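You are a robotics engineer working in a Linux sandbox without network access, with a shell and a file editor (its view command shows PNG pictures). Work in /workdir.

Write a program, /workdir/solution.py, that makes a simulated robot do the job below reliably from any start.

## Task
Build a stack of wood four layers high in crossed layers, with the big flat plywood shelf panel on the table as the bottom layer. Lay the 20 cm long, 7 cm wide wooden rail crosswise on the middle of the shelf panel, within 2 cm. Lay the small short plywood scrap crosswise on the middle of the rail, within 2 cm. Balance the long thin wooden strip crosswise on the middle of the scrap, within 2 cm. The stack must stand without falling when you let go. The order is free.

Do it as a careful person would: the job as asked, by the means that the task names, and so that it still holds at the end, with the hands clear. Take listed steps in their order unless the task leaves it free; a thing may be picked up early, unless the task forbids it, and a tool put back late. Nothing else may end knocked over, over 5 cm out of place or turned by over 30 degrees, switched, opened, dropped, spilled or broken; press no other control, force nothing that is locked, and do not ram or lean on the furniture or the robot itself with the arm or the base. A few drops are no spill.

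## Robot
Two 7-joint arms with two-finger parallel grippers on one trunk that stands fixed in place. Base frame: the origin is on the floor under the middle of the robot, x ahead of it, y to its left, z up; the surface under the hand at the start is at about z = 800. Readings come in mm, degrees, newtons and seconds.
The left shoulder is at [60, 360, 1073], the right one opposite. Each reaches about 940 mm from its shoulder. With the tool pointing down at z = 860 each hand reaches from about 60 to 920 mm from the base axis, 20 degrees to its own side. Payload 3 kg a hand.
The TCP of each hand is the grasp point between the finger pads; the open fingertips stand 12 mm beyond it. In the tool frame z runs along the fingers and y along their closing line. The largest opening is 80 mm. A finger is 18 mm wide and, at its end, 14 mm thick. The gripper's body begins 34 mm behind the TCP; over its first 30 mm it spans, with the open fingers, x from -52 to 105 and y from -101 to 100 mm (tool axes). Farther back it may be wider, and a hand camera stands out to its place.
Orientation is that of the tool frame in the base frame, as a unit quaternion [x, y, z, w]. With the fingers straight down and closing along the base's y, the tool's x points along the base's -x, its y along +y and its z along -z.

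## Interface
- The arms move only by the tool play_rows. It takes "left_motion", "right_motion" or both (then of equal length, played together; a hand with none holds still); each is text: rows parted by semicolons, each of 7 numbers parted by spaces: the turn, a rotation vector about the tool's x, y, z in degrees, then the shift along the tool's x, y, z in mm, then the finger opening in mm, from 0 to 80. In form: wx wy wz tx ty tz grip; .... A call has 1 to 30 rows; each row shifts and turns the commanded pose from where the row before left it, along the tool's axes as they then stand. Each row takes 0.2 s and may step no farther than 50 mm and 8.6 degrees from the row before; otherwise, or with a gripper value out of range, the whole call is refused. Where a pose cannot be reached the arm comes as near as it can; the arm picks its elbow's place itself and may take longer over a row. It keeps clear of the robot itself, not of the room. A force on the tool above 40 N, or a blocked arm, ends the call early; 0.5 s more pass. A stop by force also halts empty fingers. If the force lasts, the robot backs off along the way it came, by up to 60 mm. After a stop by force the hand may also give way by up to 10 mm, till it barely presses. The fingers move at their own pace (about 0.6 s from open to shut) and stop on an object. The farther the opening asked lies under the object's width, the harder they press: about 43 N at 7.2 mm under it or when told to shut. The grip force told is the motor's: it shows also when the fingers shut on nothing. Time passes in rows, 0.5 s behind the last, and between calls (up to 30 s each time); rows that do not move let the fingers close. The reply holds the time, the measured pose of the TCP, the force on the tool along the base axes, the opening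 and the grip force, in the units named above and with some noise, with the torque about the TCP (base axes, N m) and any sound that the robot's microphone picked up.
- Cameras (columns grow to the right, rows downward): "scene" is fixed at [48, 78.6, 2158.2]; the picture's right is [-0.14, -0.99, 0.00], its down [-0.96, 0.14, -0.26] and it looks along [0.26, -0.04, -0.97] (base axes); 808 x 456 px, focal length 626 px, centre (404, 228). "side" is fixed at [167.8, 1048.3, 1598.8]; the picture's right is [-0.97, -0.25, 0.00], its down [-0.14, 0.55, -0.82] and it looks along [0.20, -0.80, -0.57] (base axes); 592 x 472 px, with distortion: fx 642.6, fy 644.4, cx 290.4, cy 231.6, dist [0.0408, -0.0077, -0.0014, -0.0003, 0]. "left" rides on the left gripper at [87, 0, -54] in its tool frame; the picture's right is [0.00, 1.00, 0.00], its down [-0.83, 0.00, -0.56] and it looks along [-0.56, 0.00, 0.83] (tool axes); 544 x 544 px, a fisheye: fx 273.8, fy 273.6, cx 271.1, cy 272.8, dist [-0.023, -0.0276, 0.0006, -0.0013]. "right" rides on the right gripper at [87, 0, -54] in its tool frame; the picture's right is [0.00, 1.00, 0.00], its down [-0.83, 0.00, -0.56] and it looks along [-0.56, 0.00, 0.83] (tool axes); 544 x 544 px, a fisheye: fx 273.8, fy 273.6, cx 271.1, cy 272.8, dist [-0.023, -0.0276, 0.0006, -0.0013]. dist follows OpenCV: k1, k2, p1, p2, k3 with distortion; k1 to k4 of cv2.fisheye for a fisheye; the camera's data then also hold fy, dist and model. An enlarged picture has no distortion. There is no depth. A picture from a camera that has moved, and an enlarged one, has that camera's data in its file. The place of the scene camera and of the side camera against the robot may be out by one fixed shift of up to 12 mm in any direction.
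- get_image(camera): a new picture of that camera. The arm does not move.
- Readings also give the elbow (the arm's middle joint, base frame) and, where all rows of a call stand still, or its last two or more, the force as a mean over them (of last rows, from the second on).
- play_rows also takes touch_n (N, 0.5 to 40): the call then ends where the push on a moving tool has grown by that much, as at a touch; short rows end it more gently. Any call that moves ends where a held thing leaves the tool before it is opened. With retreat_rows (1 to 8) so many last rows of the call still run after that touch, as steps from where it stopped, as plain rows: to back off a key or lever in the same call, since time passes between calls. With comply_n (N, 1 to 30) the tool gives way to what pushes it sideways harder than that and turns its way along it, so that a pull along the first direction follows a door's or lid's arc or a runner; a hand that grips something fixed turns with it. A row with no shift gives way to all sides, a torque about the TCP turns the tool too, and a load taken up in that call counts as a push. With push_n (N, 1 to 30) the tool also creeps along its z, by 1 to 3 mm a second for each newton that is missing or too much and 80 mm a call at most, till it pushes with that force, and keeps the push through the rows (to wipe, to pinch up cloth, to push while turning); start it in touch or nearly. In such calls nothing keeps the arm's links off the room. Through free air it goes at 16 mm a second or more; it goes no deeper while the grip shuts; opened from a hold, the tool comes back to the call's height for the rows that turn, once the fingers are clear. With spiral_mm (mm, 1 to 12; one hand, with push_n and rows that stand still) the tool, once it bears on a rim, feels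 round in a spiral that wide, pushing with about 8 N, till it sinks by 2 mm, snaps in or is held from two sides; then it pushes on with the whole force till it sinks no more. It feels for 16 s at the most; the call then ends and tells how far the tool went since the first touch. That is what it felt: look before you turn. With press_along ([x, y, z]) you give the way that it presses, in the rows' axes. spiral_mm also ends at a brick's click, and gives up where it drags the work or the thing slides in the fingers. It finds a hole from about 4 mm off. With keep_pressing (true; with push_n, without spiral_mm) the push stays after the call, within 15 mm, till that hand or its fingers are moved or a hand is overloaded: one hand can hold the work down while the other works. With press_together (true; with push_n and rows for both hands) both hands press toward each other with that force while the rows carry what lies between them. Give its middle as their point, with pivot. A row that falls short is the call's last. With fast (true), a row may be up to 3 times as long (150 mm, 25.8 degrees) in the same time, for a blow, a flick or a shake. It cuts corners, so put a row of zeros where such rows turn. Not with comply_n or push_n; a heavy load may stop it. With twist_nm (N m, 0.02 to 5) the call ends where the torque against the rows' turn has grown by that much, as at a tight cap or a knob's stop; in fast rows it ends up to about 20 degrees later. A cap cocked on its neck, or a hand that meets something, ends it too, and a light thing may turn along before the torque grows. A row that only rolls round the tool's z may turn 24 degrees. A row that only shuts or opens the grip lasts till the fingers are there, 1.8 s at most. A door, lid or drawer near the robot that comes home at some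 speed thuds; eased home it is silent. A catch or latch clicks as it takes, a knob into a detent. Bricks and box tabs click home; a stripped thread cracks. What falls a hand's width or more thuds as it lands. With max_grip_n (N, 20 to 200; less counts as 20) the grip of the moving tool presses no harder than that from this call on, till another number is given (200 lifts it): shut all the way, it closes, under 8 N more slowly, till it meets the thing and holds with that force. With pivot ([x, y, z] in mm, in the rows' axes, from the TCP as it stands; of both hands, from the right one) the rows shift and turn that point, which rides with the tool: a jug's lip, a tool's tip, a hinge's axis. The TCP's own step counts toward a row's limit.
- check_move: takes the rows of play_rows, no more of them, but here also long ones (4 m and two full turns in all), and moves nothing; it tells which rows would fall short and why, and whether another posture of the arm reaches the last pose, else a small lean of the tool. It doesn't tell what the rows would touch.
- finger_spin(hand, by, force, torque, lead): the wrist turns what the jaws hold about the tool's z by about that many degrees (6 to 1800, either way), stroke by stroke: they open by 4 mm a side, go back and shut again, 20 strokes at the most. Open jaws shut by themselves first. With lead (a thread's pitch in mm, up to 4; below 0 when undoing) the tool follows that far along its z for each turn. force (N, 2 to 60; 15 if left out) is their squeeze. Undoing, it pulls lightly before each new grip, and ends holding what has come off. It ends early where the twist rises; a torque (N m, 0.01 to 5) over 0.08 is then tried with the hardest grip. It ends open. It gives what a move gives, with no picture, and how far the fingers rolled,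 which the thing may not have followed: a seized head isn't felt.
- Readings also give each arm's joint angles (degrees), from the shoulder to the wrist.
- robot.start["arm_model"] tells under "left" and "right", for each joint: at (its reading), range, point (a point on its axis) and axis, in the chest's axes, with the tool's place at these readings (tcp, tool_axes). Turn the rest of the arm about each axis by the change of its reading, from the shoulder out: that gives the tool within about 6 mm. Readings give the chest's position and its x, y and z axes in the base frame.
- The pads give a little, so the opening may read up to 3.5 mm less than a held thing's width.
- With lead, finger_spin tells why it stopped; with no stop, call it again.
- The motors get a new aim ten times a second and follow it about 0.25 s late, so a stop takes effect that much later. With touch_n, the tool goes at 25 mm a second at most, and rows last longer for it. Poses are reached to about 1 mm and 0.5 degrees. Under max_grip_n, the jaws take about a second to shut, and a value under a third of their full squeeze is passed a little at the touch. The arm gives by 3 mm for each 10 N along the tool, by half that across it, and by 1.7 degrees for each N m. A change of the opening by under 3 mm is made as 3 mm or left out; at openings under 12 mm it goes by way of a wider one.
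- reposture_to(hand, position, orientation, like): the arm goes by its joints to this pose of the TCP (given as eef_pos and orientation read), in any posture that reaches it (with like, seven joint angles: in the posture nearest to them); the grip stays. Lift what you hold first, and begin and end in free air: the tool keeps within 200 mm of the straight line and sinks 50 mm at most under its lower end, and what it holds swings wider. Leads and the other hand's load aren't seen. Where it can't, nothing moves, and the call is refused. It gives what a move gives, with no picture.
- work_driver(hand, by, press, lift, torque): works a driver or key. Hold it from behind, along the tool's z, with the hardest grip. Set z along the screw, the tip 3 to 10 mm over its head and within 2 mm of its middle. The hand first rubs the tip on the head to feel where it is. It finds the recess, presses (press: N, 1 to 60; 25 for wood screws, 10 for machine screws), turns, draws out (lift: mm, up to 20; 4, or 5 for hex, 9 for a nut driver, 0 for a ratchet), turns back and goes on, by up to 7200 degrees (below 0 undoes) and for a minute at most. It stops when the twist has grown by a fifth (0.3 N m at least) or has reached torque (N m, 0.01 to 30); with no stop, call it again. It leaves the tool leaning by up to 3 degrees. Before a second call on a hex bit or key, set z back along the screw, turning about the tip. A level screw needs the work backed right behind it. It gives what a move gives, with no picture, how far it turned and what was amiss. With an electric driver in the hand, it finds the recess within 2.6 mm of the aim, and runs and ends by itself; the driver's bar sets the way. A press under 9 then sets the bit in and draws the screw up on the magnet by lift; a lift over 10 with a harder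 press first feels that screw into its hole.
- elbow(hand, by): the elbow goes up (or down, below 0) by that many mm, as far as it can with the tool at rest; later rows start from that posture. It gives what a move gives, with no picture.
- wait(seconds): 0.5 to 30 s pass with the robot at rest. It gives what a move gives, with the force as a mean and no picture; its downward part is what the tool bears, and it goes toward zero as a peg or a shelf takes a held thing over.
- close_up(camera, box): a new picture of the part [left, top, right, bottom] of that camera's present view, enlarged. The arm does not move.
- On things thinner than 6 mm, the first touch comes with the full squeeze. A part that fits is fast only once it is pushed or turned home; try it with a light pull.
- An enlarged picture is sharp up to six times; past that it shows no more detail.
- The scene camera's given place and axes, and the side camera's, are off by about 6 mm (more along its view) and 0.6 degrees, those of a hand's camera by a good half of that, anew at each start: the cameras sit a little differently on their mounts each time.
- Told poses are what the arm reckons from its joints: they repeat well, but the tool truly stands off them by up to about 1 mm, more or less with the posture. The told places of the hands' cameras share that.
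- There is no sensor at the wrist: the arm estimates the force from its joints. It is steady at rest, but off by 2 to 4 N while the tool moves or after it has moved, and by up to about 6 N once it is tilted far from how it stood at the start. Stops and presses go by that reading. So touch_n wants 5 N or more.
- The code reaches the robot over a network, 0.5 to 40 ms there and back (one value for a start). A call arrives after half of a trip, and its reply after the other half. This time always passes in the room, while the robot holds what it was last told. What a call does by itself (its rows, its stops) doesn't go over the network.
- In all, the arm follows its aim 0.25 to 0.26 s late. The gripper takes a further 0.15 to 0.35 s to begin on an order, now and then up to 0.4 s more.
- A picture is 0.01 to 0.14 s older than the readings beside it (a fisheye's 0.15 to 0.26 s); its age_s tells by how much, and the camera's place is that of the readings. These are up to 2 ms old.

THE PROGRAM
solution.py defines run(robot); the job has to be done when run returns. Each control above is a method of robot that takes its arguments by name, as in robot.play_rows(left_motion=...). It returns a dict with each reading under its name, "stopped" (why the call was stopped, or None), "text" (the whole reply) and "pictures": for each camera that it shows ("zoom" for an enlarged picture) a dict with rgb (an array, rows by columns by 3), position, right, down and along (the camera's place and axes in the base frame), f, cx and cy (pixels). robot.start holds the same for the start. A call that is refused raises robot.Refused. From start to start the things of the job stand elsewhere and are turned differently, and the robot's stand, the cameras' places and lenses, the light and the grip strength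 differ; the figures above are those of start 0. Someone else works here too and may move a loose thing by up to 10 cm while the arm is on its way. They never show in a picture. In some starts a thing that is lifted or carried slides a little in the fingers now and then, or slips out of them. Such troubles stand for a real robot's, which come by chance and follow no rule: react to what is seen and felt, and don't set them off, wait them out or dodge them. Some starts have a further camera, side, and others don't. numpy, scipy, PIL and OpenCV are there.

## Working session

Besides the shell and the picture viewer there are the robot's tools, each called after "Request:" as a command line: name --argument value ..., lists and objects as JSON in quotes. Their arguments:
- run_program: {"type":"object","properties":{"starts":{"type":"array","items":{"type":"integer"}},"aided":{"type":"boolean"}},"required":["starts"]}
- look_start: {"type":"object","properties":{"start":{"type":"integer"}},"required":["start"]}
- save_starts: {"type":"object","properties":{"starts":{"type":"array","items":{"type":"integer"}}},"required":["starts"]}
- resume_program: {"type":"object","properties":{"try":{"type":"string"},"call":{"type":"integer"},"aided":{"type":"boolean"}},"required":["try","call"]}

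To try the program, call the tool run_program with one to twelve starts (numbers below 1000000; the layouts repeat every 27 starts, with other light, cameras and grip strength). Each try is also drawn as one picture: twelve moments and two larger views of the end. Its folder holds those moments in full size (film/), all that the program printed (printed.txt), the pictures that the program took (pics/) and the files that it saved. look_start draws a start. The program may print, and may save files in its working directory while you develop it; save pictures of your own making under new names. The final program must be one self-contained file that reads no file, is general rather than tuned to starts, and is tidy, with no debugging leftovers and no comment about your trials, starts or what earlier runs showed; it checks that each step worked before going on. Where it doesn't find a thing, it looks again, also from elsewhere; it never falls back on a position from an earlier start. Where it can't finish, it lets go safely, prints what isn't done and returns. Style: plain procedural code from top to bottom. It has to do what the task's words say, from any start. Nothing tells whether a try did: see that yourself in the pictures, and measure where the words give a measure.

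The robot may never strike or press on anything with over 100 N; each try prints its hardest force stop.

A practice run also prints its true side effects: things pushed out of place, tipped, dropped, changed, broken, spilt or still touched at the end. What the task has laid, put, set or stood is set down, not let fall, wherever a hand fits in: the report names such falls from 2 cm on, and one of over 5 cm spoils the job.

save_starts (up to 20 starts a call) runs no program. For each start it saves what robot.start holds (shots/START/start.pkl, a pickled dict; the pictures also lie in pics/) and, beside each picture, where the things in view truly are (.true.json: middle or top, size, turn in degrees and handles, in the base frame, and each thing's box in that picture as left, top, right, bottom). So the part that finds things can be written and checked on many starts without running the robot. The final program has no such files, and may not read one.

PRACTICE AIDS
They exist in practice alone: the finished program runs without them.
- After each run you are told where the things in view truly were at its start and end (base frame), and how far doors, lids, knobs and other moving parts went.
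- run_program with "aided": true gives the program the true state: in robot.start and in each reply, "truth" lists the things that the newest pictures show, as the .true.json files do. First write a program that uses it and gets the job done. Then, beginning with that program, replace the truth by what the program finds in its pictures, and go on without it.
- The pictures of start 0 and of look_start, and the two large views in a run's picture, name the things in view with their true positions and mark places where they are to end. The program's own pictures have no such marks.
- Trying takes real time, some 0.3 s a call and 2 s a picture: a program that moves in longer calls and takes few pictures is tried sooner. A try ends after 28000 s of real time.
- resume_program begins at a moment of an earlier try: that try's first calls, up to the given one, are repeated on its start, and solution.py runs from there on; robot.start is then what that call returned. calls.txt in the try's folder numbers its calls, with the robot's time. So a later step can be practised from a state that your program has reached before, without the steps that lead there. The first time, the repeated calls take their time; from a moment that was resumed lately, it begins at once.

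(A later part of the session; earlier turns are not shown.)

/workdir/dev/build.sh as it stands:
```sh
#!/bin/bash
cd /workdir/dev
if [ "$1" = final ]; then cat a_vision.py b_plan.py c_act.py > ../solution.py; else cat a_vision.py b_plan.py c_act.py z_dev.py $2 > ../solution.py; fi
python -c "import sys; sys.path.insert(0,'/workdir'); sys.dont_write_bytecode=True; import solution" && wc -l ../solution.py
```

```bash
cd /workdir/dev && cat a_vision.py; cat z_dev.py; cat lg.sh
```

```text
"""Stacks rail, scrap and strip crosswise on the shelf panel, with the left arm.

The hand camera surveys the bench: the pieces are found by their outlines, the clutter by stereo.
A piece that the hand cannot get round is first slid clear under the fingertips. Every step is
checked, and the next one is chosen from where the pieces are then seen to lie.

Lengths are in mm and angles in degrees. A piece's pose is (centre, axes), with x along its length.
A hand pose is (x, y, z, yaw, pitch, roll), with all angles zero when the fingers point down.
"""
from contextlib import suppress
from types import SimpleNamespace

import cv2
import numpy as np
from scipy import ndimage, optimize
from scipy.spatial.transform import Rotation

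TABLE = 800.0
LAYERS = ["panel", "rail", "scrap", "strip"]
SIZE = {"panel": np.array([485.0, 222.0, 17.6]), "rail": np.array([200.0, 70.0, 19.0]),
        "scrap": np.array([94.0, 40.0, 18.0]), "strip": np.array([220.0, 30.0, 12.0])}

# Blends of the logarithms of red, green and blue. Sun and shade leave the redness much as it is.
TONE = np.array([-0.6, 1.6, 0.0], "f4")
WARMTH = np.array([1.2, 0.0, -1.2], "f4")
REDNESS = np.array([1.0, -1.6, 0.6], "f4")
REDDER_THAN_PANEL = {"panel": 0.0, "rail": 0.0, "scrap": -0.025, "strip": -0.012}
GRAIN = 0.025  # the steepest change of tone that is put down to the wood's grain
GLARE = np.log(248 + 15.0)
CONVINCING = 0.57  # the likeness from which a pose is taken,
SURE = 0.7         # and from which it needs no second look

UP = np.array([0.0, 0.0, 1.0])
SIDES = np.array([[1.0, 0, 0], [-1, 0, 0], [0, 1, 0], [0, -1, 0]])
FINGERS_DOWN = np.diag([-1.0, 1.0, -1.0])
SHOULDER = np.array([60.0, 360.0, 1073.0])
CAMERA_ON_TOOL = np.array([87.0, 0.0, -54.0])
MOUNT_SPREAD = np.array([3, 3, 3, 0.3, 0.3, 0.3])  # how far the camera may sit off its given place
FLAT = (30, 30, 0, 0, 0, 10)                       # how far a fit may shift and turn a piece that lies flat,
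ANY_WAY = (30, 30, 10, 15, 15, 10)                 # and one that may lean on another

CELL = 6.0
GRID_CORNER = np.array([0.0, -640.0, TABLE - 18])
GRID_SHAPE = (200, 230, 74)


# ---------------------------------------------------------------- geometry

def turn(axis, degrees):
    return Rotation.from_rotvec(np.radians(degrees) * np.asarray(axis, float)).as_matrix()


def unit(vectors):
    return vectors / (np.linalg.norm(vectors, axis=-1, keepdims=True) + 1e-9)


def lattice(*ticks):
    return np.stack(np.meshgrid(*ticks, indexing="ij"), -1).reshape(-1, len(ticks)).astype(float)


def heading(pose):
    return np.degrees(np.arctan2(pose[1][1, 0], pose[1][0, 0]))


def flat_pose(name, xy, base, yaw):
    return np.array([xy[0], xy[1], base + SIZE[name][2] / 2]), turn(UP, yaw)


def is_flat(pose):
    return pose[1][2, 2] > 0.99999


def top_of(name, pose):
    return pose[0][2] + SIZE[name][2] / 2


def without(poses, *names):
    return {name: pose for name, pose in poses.items() if name not in names}


def box_distance(points, name, pose):
    """Distance of points from a piece, below zero inside it."""
    out = np.abs((points - pose[0]) @ pose[1]) - SIZE[name] / 2
    return np.linalg.norm(np.maximum(out, 0), axis=-1) + np.minimum(out.max(-1), 0)


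def underside(name, pose):
    """Points spread over a piece's lower face."""
    length, width, height = SIZE[name]
    points = lattice(np.linspace(-0.5, 0.5, 13) * length, [-width / 2, 0, width / 2], [-height / 2])
    return points @ pose[1].T + pose[0]


def overlap(name, pose, other, other_pose):
    """How deep two pieces reach into each other as seen from above; below zero if they are apart."""
    depths = []
    for axis in (*pose[1].T[:2], *other_pose[1].T[:2]):
        axis = unit(axis * [1, 1, 0])
        reach = np.abs(axis @ pose[1]) @ SIZE[name] / 2 + np.abs(axis @ other_pose[1]) @ SIZE[other] / 2
        depths.append(reach - abs(axis @ (pose[0] - other_pose[0])))
    return min(depths)


def box_in_way(origin, rays, low, high, reach=np.inf):
    """Which rays meet the box before they have gone `reach` times their length."""
    rays = np.where(np.abs(rays) < 1e-9, 1e-9, rays)
    a, b = (np.subtract(corner, origin, dtype=rays.dtype) / rays for corner in (low, high))
    enter, leave = np.minimum(a, b).max(-1), np.maximum(a, b).min(-1)
    return (enter < leave) & (leave > 0) & (enter < reach)


def hidden(eye, points, poses):
    """Which points lie behind a piece, as seen from the eye."""
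    covered = np.zeros(points.shape[:-1], bool)
    for name, (centre, axes) in poses.items():
        box = SIZE[name] / 2 + [2, 2, -1.5]
        covered |= box_in_way((eye - centre) @ axes, (points - eye) @ axes, -box, box, 1.0)
    return covered


# ---------------------------------------------------------------- pictures

def pixel_rays(view, rows, cols):
    """Each pixel's ray in the camera's axes, and whether it lies in the useful part of the fisheye's circle."""
    u, v = np.meshgrid((np.arange(cols) - view["cx"]) / view["f"], (np.arange(rows) - view["cy"]) / view["fy"])
    radius = np.hypot(u, v) + 1e-9
    angles = np.linspace(0, 1.2, 200)
    angle = np.interp(radius, angles * np.polyval([*view["dist"][::-1], 1], angles ** 2), angles)
    return np.dstack([u * np.sin(angle) / radius, v * np.sin(angle) / radius, np.cos(angle)]).astype("f4"), radius <= 1


def make_view(picture, tool_place, tool_axes, gap):
    """A hand camera picture as logarithms of its colours, blank where it shows the hand itself."""
    view = {key: picture[key] for key in ("f", "fy", "cx", "cy", "dist")}
    view["place"] = np.array(picture["position"], float)
    view["axes"] = Rotation.from_matrix(np.array([picture["right"], picture["down"], picture["along"]]).T).as_matrix()
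    rays, useful = pixel_rays(view, *picture["rgb"].shape[:2])
    eye, rays = (view["place"] - tool_place) @ tool_axes, rays @ (view["axes"].T @ tool_axes).astype("f4")
    blind = ~useful | box_in_way(eye, rays, [-50, -125, -120], [32, 125, -30])
    for side in (-1, 1):
        for z_low, z_high, thickness in ((-10, 15, 19), (-45, -10, 31)):
            y_low, y_high = sorted([side * (gap / 2 - 3), side * (gap / 2 + thickness)])
            blind |= box_in_way(eye, rays, [-13, y_low, z_low], [13, y_high, z_high])
    view["whole"] = view["colour"] = np.where(blind[..., None], np.nan, np.log(picture["rgb"].astype("f4") + 15))
    return view


def camera(view, mount):
    """Place and axes of a view's camera, corrected for how it sits on its mount."""
    return view["place"] + view["axes"] @ mount[:3], view["axes"] @ turn(mount[3:], 1)


def sample(view, mount, points, layer="colour"):
    """A layer of the view at points of the room; NaN where it does not show them."""
    place, axes = (part.astype("f4") for part in camera(view, mount))
    rays = ((points.astype("f4") - place) @ axes).reshape(len(points), -1, 3)
    aside = np.hypot(rays[..., 0], rays[..., 1]) + 1e-9
    angle = np.arctan2(aside, rays[..., 2])
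    scale = np.where(angle < 1.1, angle * np.polyval(np.float32([*view["dist"][::-1], 1]), angle ** 2), 9) / aside
    u = view["cx"] + view["f"] * scale * rays[..., 0]
    v = view["cy"] + view["fy"] * scale * rays[..., 1]
    values = cv2.remap(view[layer], u.astype("f4"), v.astype("f4"), cv2.INTER_LINEAR, borderValue=(np.nan,) * 4)
    return values.reshape(*points.shape[:-1], -1)


# ---------------------------------------------------------------- finding the pieces

def propose(views, mount, base, centre=(560, 50), span=1300, step=2.5, count=5):
    """For each piece, the likeliest poses lying flat at height `base`, by its outline in all views."""
    n = int(span / step) // 2 * 2 + 1
    ticks = (np.arange(n) - n // 2) * step
    xs, ys = np.meshgrid(centre[0] + ticks, centre[1] + ticks)
    slopes = []
    for view in views:
        tones = [sample(view, mount, np.dstack([xs, ys, np.full_like(xs, z)])) @ TONE for z in (base, base + 16)]
        foot, top = (np.gradient(cv2.GaussianBlur(tone, (5, 5), 1.0), step) for tone in tones)
        slopes.append((foot, top, (view["place"][0] - xs).astype("f4"), (view["place"][1] - ys).astype("f4")))
    seen_by = sum(np.isfinite(top[0] + top[1]).astype("f4") for _, top, _, _ in slopes)
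    best = {name: (np.zeros((n, n), "f4"), np.zeros((n, n))) for name in LAYERS}
    for yaw in np.arange(0, 90, 2.0):
        spin = cv2.getRotationMatrix2D((n // 2, n // 2), yaw, 1)
        edges = []
        for angle in np.radians(yaw + np.array([0, 180, 90, 270])):
            c, s = np.float32(np.cos(angle)), np.float32(np.sin(angle))
            total = 0
            for foot, top, dx, dy in slopes:
                # A side that faces the camera ends at its foot, one that faces away at its top.
                gy, gx = np.where(dx * c + dy * s > 0, foot, top)
                fall = -(gx * c + gy * s)
                fall = np.fmax(np.maximum(fall, -0.3 * fall) - np.abs(gx * s - gy * c), 0)
                total = total + cv2.dilate(fall / (fall + 0.02), np.ones((3, 3), "u1"))
            edges.append(cv2.warpAffine(total / (seen_by + 0.5), spin, (n, n)))
        for name, (scores, yaws) in best.items():
            length, width = np.round(SIZE[name][:2] / step).astype(int).tolist()
            for extra, a, b in ((0, length, width), (90, width, length)):
                score = (np.roll(cv2.blur(edges[0], (1, b)), -(a // 2), 1)
                         * np.roll(cv2.blur(edges[1], (1, b)), a // 2, 1)
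                         * np.roll(cv2.blur(edges[2], (a, 1)), -(b // 2), 0)
                         * np.roll(cv2.blur(edges[3], (a, 1)), b // 2, 0))
                score = cv2.warpAffine(score, spin, (n, n), flags=cv2.INTER_LINEAR | cv2.WARP_INVERSE_MAP)
                yaws[score > scores] = yaw + extra
                np.maximum(scores, score, out=scores)
    proposals = {name: [] for name in LAYERS}
    for name, (scores, yaws) in best.items():
        for _ in range(count):
            i, j = np.unravel_index(scores.argmax(), scores.shape)
            proposals[name].append(flat_pose(name, (xs[i, j], ys[i, j]), base, yaws[i, j]))
            cv2.circle(scores, (int(j), int(i)), int(25 / step), 0, -1)
    return proposals


def find_edges(view, mount, name, pose, others, window):
    """Looks for a piece's edges within `window` of where its pose puts them, stretch by stretch."""
    half, (centre, axes) = SIZE[name] / 2, pose
    place, view_axes = camera(view, mount)
    eye = (place - centre) @ axes
    spots, sides, facing, stretches = [], [], [], []
    for side, normal in enumerate(SIDES):
        along = np.abs(np.cross(normal, UP))
        length = along @ half - 3
        faces_camera = eye @ normal > np.abs(normal) @ half
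        for part in np.linspace(-length, length, max(2, round(length / 9)) * 7).reshape(-1, 7):
            stretch = len(spots)
            for height in (half[2], -half[2])[:1 + faces_camera]:
                spots.append(normal * half + part[:, None] * along + height * UP)
                sides.append(side)
                facing.append(faces_camera)
                stretches.append(stretch)
    spots, normals = np.array(spots), SIDES[sides]
    offsets = np.arange(-window - 4, window + 4.1, 0.5)
    across = spots[:, :, None] + offsets[:, None] * normals[:, None, None]
    profiles = sample(view, mount, across @ axes.T + centre).mean(1)
    profiles[hidden(place, spots @ axes.T + centre, others).any(1)] = np.nan
    fall = -2 * ndimage.gaussian_filter1d(profiles, 1.6, axis=1, order=1, radius=5)
    shown = np.isfinite(fall[:, np.abs(offsets) <= 2, 0]).all(1)
    # The pieces are mostly paler than what lies round them.
    strength = np.hypot(np.maximum(fall @ TONE, -0.6 * fall @ TONE), fall @ WARMTH)
    grain = np.minimum(np.nanpercentile(strength[shown], 35, axis=1), GRAIN) if shown.any() else 0
    strength = np.nan_to_num(strength)
    peaks = (strength >= np.roll(strength, 1, 1)) & (strength > np.roll(strength, -1, 1)) & (np.abs(offsets) <= window)
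    rows = np.arange(len(spots))
    i = (strength * peaks * (1 - 0.5 * (offsets / window) ** 2)).argmax(1).clip(1, len(offsets) - 2)
    before, at, after = (strength[rows, i + k] for k in (-1, 0, 1))
    offset = offsets[i] + 0.25 * np.clip((before - after) / np.minimum(before - 2 * at + after, -1e-9), -2, 2)
    rays = ((spots[:, 3] + offset[:, None] * normals) @ axes.T + centre - place)[shown]
    ranges = np.linalg.norm(rays, axis=1)
    return SimpleNamespace(ray=rays @ view_axes, side=np.array(sides)[shown], facing=np.array(facing)[shown],
                           stretch=np.array(stretches)[shown],
                           clarity=np.clip(((at * peaks[rows, i])[shown] - grain) / (0.03 + grain), 0, 1),
                           noise=0.4 + (0.3 + 0.0013 * ranges) * ranges / np.maximum(-rays[:, 2], 30))


def edge_misses(view, mount, name, pose, edges):
    """How far outside the piece each edge lies; on a side that faces the camera, from its top or its foot."""
    place, view_axes = camera(view, mount)
    half, normals = SIZE[name] / 2, SIDES[edges.side]
    eye, rays = (place - pose[0]) @ pose[1], edges.ray @ view_axes.T @ pose[1]
    top, foot = (((eye + rays * ((z - eye[2]) / rays[:, 2:])) * normals).sum(1) - np.abs(normals) @ half
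                 for z in (half[2], -half[2]))
    return np.where(edges.facing & (np.abs(foot) < np.abs(top)), foot, top)


def fit(views, mount, poses, others, slack=FLAT, windows=(8, 5, 3), calibrate=False):
    """Moves the poses, and to calibrate also the camera's mount, onto the edges seen. Gives both."""
    spread = np.concatenate([np.tile(slack, len(poses)), MOUNT_SPREAD * calibrate])
    free = spread > 0
    start = np.concatenate([np.zeros(6 * len(poses)), mount])

    def unpack(values):
        x = start.copy()
        x[free] = values * spread[free]
        return {name: (centre + axes @ step[:3], axes @ turn(step[3:], 1))
                for (name, (centre, axes)), step in zip(poses.items(), x.reshape(-1, 6))}, x[-6:]

    def errors(values):
        moved, seat = unpack(values)
        misses = np.concatenate([edge_misses(view, seat, name, moved[name], e) / e.noise for view, name, e in found])
        return np.concatenate([np.sign(misses) * np.sqrt(np.log1p((misses * 3 / window) ** 2)) * weights, values])

    values = start[free] / spread[free]
    for window in windows:
        moved, seat = unpack(values)
        found = [(view, name, find_edges(view, seat, name, pose, without({**others, **moved}, name), window))
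                 for view in views for name, pose in moved.items()]
        weights = np.concatenate([np.sqrt(2 * e.clarity / np.bincount(e.side)[e.side]) for _, _, e in found])
        values = optimize.least_squares(errors, values, max_nfev=15, x_scale="jac").x
    return unpack(values)


def edge_support(views, mount, name, pose, others):
    """The shares of a piece's ends and of its long sides that show an edge; NaN where they are out of sight."""
    good, weight, count = np.zeros((3, 4))
    for view in views:
        e = find_edges(view, mount, name, pose, others, 4)
        marks = (np.abs(edge_misses(view, mount, name, pose, e)) < 0.6 + 1.3 * e.noise) * e.clarity
        for stretch in set(e.stretch):
            rows = e.stretch == stretch
            side, sharpness = e.side[rows][0], e.noise[rows][0] ** -2
            good[side] += sharpness * marks[rows].max()
            weight[side] += sharpness
            count[side] += 1
    shares, trust = (good / (weight + 1e-9)).reshape(2, 2), (count / (count + 2)).reshape(2, 2)
    return (shares * trust).sum(1) / np.where(trust.any(1), trust.sum(1), np.nan)


def face_colours(view, mount, name, pose, others):
    """The colours that a view shows on a piece's top."""
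    spots = lattice(np.linspace(-1, 1, 15), np.linspace(-1, 1, 5), [1]) * (SIZE[name] / 2 - [7, 7, 0])
    patches = (spots[:, None] + 1.5 * SIDES) @ pose[1].T + pose[0]
    colours = sample(view, mount, patches).mean(1)[~hidden(camera(view, mount)[0], patches[:, 0], others)]
    return colours[np.isfinite(colours[:, 0])]


def panel_redness(views, mount, poses):
    """How red the panel looks in this camera and light; NaN if glare hides it."""
    colours = np.vstack([face_colours(view, mount, "panel", poses["panel"], without(poses, "panel")) for view in views])
    colours = colours[colours.max(1) < GLARE]
    return np.median(colours @ REDNESS) if len(colours) > 30 else np.nan


def likeness(views, mount, name, pose, others, redness):
    """From 0 to 1, how well outline and colour bear the pose out; 0 unless an end and a long side are in sight."""
    fitting = []
    for face in (face_colours(view, mount, name, pose, others) for view in views):
        if len(face) > 5:
            off = np.nan_to_num(face @ REDNESS - redness - REDDER_THAN_PANEL[name]) * (face.max(1) < GLARE)
            even = np.abs(face @ TONE - np.median(face @ TONE)) < 0.5
            fitting.extend(np.clip(2 - np.abs(off) / 0.035, 0, 1) * even)
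    shares = edge_support(views, mount, name, pose, others)
    return np.nan_to_num(shares.mean() + shares.min()) / 2 * min(sum(fitting) / (0.85 * len(fitting) + 1), 1)


# ---------------------------------------------------------------- mapping the clutter

def disparities(left, right, shifts, band=120, margin=30):
    """Matches two pictures, band by band to spare memory."""
    matcher = cv2.StereoSGBM_create(0, shifts, 5, P1=300, P2=3000, disp12MaxDiff=1, preFilterCap=31, uniquenessRatio=8,
                                    speckleWindowSize=60, speckleRange=1, mode=cv2.STEREO_SGBM_MODE_HH)
    bands = []
    for top in range(0, len(left), band):
        rows = slice(max(top - margin, 0), top + band + margin)
        bands.append(matcher.compute(left[rows], right[rows])[top - rows.start:][:band])
    return np.vstack(bands).astype("f4") / 16


def depth_map(first, second, mount, size=720, f=250.0, shifts=96):
    """Stereo between two views, for a made-up camera that looks straight down from the first."""
    a, b = camera(first, mount)[0], camera(second, mount)[0]
    right = unit(b - a)
    down = unit(np.cross(-UP, right))
    axes = np.column_stack([right, down, np.cross(right, down)])
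    u, v = np.meshgrid(*(np.arange(low, size, dtype="f4") - size / 2 for low in (-shifts, 0)))
    rays = np.dstack([u, v, np.full_like(u, f)]) @ axes.T.astype("f4")
    images, shown = [], []
    for view, place in ((first, a), (second, b)):
        colour = sample(view, mount, place.astype("f4") + rays, "whole")
        shown.append(cv2.erode(np.isfinite(colour[..., 0]).astype("u1"), np.ones((9, 9), "u1")) > 0)
        colour = cv2.GaussianBlur(np.nan_to_num(colour, nan=4.5), (0, 0), 0.7)
        images.append(np.clip((colour - 2.8) * 90, 0, 255).astype("u1"))
    shift = disparities(*images, shifts)
    partner = np.maximum(np.arange(size + shifts) - shift.astype(int), 0).clip(max=size + shifts - 1)
    matched = (shift > 4) & shown[0] & np.take_along_axis(shown[1], partner, 1)
    baseline = np.linalg.norm(b - a)
    depth = np.where(matched, f * baseline / np.maximum(shift, 1), np.nan)[:, shifts:]
    return SimpleNamespace(place=a, axes=axes, depth=depth.astype("f4"), f=f, baseline=baseline)


def depth_along(depths, rays):
    """How many times their length the rays go from a depth map's camera before they meet a surface."""
    x, y, z = np.moveaxis(rays.astype("f4") @ depths.axes.astype("f4"), -1, 0)
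    u, v = (part / np.maximum(z, 1e-3) * depths.f + len(depths.depth) / 2 for part in (x, y))
    return cv2.remap(depths.depth, u, v, cv2.INTER_NEAREST, borderValue=np.nan) / np.maximum(z, 1e-3)


def blank_clutter(view, beside, mount, ceiling):
    """Blanks what stands above the ceiling in a view, so that it neither passes for a piece nor spoils one."""
    place, axes = camera(view, mount)
    rays = pixel_rays(view, *view["whole"].shape[:2])[0] @ axes.T.astype("f4")
    depths = [depth_along(depth_map(view, other, mount), rays) for other in beside]
    view["heights"] = np.fmin.reduce([place[2] + rays[..., 2] * depth for depth in depths]).astype("f4")
    tall = ndimage.binary_opening(view["heights"] > ceiling, iterations=3)
    tall = ndimage.binary_dilation(tall, iterations=20, mask=~(view["heights"] < ceiling))
    view["colour"] = np.where(ndimage.binary_closing(tall, iterations=4)[..., None], np.nan, view["whole"])


def stereo_allows(views, mount, name, pose, ceiling):
    """Whether views with their clutter blanked show more than floor at a piece's place, and free air over it."""
    foot = underside(name, pose)
    solid = np.any([sample(view, mount, foot + SIZE[name][2] * UP, "heights") > TABLE - 30 for view in views], 0)
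    free = np.any([np.isfinite(sample(view, mount, foot * [1, 1, 0] + ceiling * UP)) for view in views], 0)
    return solid.mean() > 0.3 and free.mean() > 0.7


def cells_of(level):
    """The places of the cells on one level of the grid."""
    return (GRID_CORNER + CELL * lattice(*map(range, GRID_SHAPE[:2]), [level])).reshape(*GRID_SHAPE[:2], 3)


def stereo_votes(stations, mount):
    """For each cell, how many pairs of views see a surface there, and how many see through it."""
    solid, empty = np.zeros((2, *GRID_SHAPE), "u1")
    for views in stations:
        for first, second in zip(views, views[1:] + views[:1]):
            depths = depth_map(first, second, mount)
            for level in range(GRID_SHAPE[2]):
                rays = cells_of(level) - depths.place
                far = rays @ depths.axes[:, 2]
                beyond = (depth_along(depths, rays) - 1) * far
                slack = CELL + 0.3 * far ** 2 / (depths.f * depths.baseline)
                solid[..., level] += np.abs(beyond) < slack
                empty[..., level] += beyond >= slack
    return solid, empty


def distances(filled):
    """Each cell's distance from the nearest filled one."""
    squares = np.full(filled.shape, 200 ** 2, "f4")
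    for level in np.flatnonzero(filled.any((0, 1))):
        across = ndimage.distance_transform_edt(~filled[..., level]).astype("f4")
        upward = np.arange(filled.shape[2], dtype="f4") - int(level)
        np.minimum(squares, across[..., None] ** 2 + upward ** 2, out=squares)
    return CELL * np.sqrt(squares)


def map_room(stations, mount, poses):
    """Gives each cell's distance from the clutter, and how far inside the bench's edge each column stands."""
    solid, empty = stereo_votes(stations, mount)
    filled = (solid >= 2) & (2 * solid >= empty)
    bench = ndimage.binary_opening(ndimage.binary_closing(filled[..., :8].any(-1), iterations=3), iterations=2)
    apart = np.ones(GRID_SHAPE, bool)
    apart[..., :8] = False
    for level in range(8, 24):
        for name, pose in poses.items():
            apart[..., level] &= box_distance(cells_of(level) - 10 * UP, name, pose) > 18
    filled &= apart
    labels, _ = ndimage.label(filled, np.ones((3, 3, 3)))
    filled[filled] = np.bincount(labels[filled])[labels[filled]] >= 25
    # What no camera has seen through counts as filled, under a surface or close to one.
    unseen = (empty < 2) & apart
    filled |= unseen & np.logical_or.accumulate(filled[..., ::-1], -1)[..., ::-1]
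    filled = ndimage.binary_dilation(filled, iterations=8, mask=unseen & (empty == 0))
    filled[..., :8] = filled[..., 8:9]
    return distances(filled), ndimage.distance_transform_edt(ndimage.binary_fill_holes(bench), CELL)


def look_up(grid, points):
    """A grid's values at points of the room."""
    index = ((points - GRID_CORNER) / CELL)[..., :grid.ndim].reshape(-1, grid.ndim)
    return ndimage.map_coordinates(grid, index.T, order=1, mode="nearest").reshape(points.shape[:-1])


# ================================================================ dev logging
import pickle as _pk, time as _time, warnings as _w
np.set_printoptions(precision=1, suppress=True, linewidth=200)
_TN = {'plywood shelf panel': 'panel', 'fir rail': 'rail', 'plywood scrap': 'scrap', 'fir trim strip': 'strip'}
_D = SimpleNamespace(truth={}, pics=[], n=0, lines=[], bot=None, maps=[], t0=0)
def _log(*a):
    _D.lines.append('[%d] ' % _D.n + ' '.join(str(x) for x in a))
def _err(name, pose):
    t = _D.truth.get(name)
    if not t: return ''
    d = pose[0] - t['centre']
    return 'err(%.1f %.1f %.1f %.1f)' % (*d, (heading(pose) - t['yaw'] + 90) % 180 - 90)
class _Proxy:
    def __init__(s, r): s._r = r; s.start = r.start; s.Refused = r.Refused; s.note(r.start)
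    def note(s, r):
        T = r.get('truth')
        if T:
            T = T['things'] if isinstance(T, dict) else T
            for t in T:
                if t['name'] in _TN:
                    n = _TN[t['name']]; _D.truth[n] = t
    def __getattr__(s, k):
        f = getattr(s._r, k)
        def g(**kw):
            r = f(**kw); _D.n += 1; s.note(r)
            if k == 'get_image':
                b = _D.bot
                _D.pics.append(dict(n=_D.n, pic=r['pictures']['left'], hand=b.hand.copy(), gap=b.reply['left_finger_gap'], truth=dict(_D.truth), poses=dict(b.poses), mount=b.mount.copy()))
            else:
                h = read_hand(r); dev = np.linalg.norm(arm_posture(h[None]).elbow[0] - r['left_elbow'])
                _log('   .', k, 'rows', kw.get('left_motion', '').count(';') + 1, 'touch' if 'touch_n' in kw else '', h, 'F', np.array(r['left_wrist_force']), 'gap', r['left_finger_gap'], 'elb %.0f' % dev, 'q', np.array(r['left_joint angles']).round().astype(int), ('STOP ' + str(r['stopped'])) if r['stopped'] else '', r.get('sound') or '')
                if 'leant' in r['text']: _log('   LEANT', [l for l in r['text'].split('\n') if 'leant' in l]); print('LEANT', _D.n)
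                if 'sound' in r['text'] or 'heard' in r['text']: _log('   SOUND', [l for l in r['text'].split('\n') if 'sound' in l or 'heard' in l])
            return r
        return g
def _wrap(name, show):
    f = globals()[name]
    def g(*a, **k):
        if name == 'move': _D.bot = a[0]; return f(*a, **k)
        r = f(*a, **k); _log(name, show(r, *a, **k)); return r
    globals()[name] = g
_wrap('move', None)
_wrap('confirm', lambda r, b, v, n, *a: ' | '.join('%s %.2f %s %s' % (k, m, b.poses[k][0], _err(k, b.poses[k])) for k, m in r.items()))
_wrap('candidates', lambda r, b, v, n, p, l, *a: n + ' views %d base %.0f ' % (len(v), p[0][0][2] - SIZE[n][2] / 2) + ' '.join('%.2f%s' % (m, q[0].round().astype(int) if m > 0.5 else '') for m, q in r))
def _sv(r, b):
    _D.maps.append((b.clutter[::1].astype('f2'), b.bench))
    return '%s mount %s ' % (r, b.mount.round(2).tolist()) + ' | '.join('%s %s %.0f %s%s' % (k, p[0], heading(p), _err(k, p), '' if is_flat(p) else ' TILT %.1f' % np.degrees(np.arccos(p[1][2, 2]))) + (' TRUETILT %s' % _D.truth[k]['tilt'] if _D.truth.get(k, {}).get('tilt', 0) > 1 else '') for k, p in b.poses.items()) + ''.join(' MISSING %s %s' % (k, [t[x] for x in ('centre', 'yaw', 'tilt')]) for k, t in _D.truth.items() if k not in b.poses)
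_wrap('survey', _sv)
_wrap('plan_step', lambda p, *a: 'NONE' if p is None else '%s cost %.2f strain %.2f %s shift %s' % (p.name, p.cost, p.strain, p.hand, p.shift))
_wrap('take', lambda r, b, p: 'FAILED' if r is None else 'held %s' % r[0])
_wrap('laying_pose', lambda r, h, held, g: 'held %s pitch %.1f; change %s' % (held[0], np.degrees(np.arcsin(held[1][2, 0])), r - h))
def _aim(r, b, n, held, *a):
    t = _D.truth.get(n)
    return '%s' % (r is not None) + (' true held-expected %s tilt %s' % ((np.array(t['centre']) - _D.pics[-1]['hand'][:3]) @ hand_axes(_D.pics[-1]['hand']) - held[0], t.get('tilt')) if t else '')
_wrap('aim', _aim)
_wrap('lift_elbow', lambda r, b, room: 'room %.0f swing %.0f' % (room, elbow_swing(b)))
_wrap('slide', lambda r, *a: r)
_wrap('carry', lambda r, *a: r)
_wrap('inspect', lambda r, *a: r)
_wrap('parking', lambda r, *a: r[1])
_pp = plan_path
def plan_path(*a):
    r = _pp(*a)
    if r is None: _log('NO PATH', a[1], a[2])
    return r
_run = run
def run(robot):
    t0 = _time.time()
    try:
        _run(_Proxy(robot))
    finally:
        open('log.txt', 'w').write('\n'.join(_D.lines) + '\n')
        _pk.dump(dict(pics=_D.pics, maps=_D.maps[:1]), open('dev.pkl', 'wb'))
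        print('calls', _D.n, 'surveys', len(_D.maps), 'real %.0f' % (_time.time() - t0))
#!/bin/bash
# condensed log: run [from] [to]
awk -v a=${2:-0} -v b=${3:-9999} '{n=substr($1,2,length($1)-2)+0} n>=a && n<=b' /workdir/runs/$1/log.txt | grep -v -e '   \. [a-z_]* rows.*\]  *$' | sed -e 's/  */ /g' -e 's/\[ /[/g' -e 's/stopped in row \([0-9]*\) (left hand): the force on the tool changed.*/touch \1/' -e 's/ q \[[^]]*\]//' | cut -c1-${4:-260}
```

```bash
cd /workdir/dev && ./build.sh && ls ../runs | tail -20
```

```text
1240 ../solution.py
020_start144
021_start156
022_start144
023_start144
024_start144
025_start144
026_start144
027_start156
028_start156
028_start165
028_start166
028_start167
028_start179
028_start183
029_start137
029_start142
029_start144
029_start151
029_start155
029_start166
```

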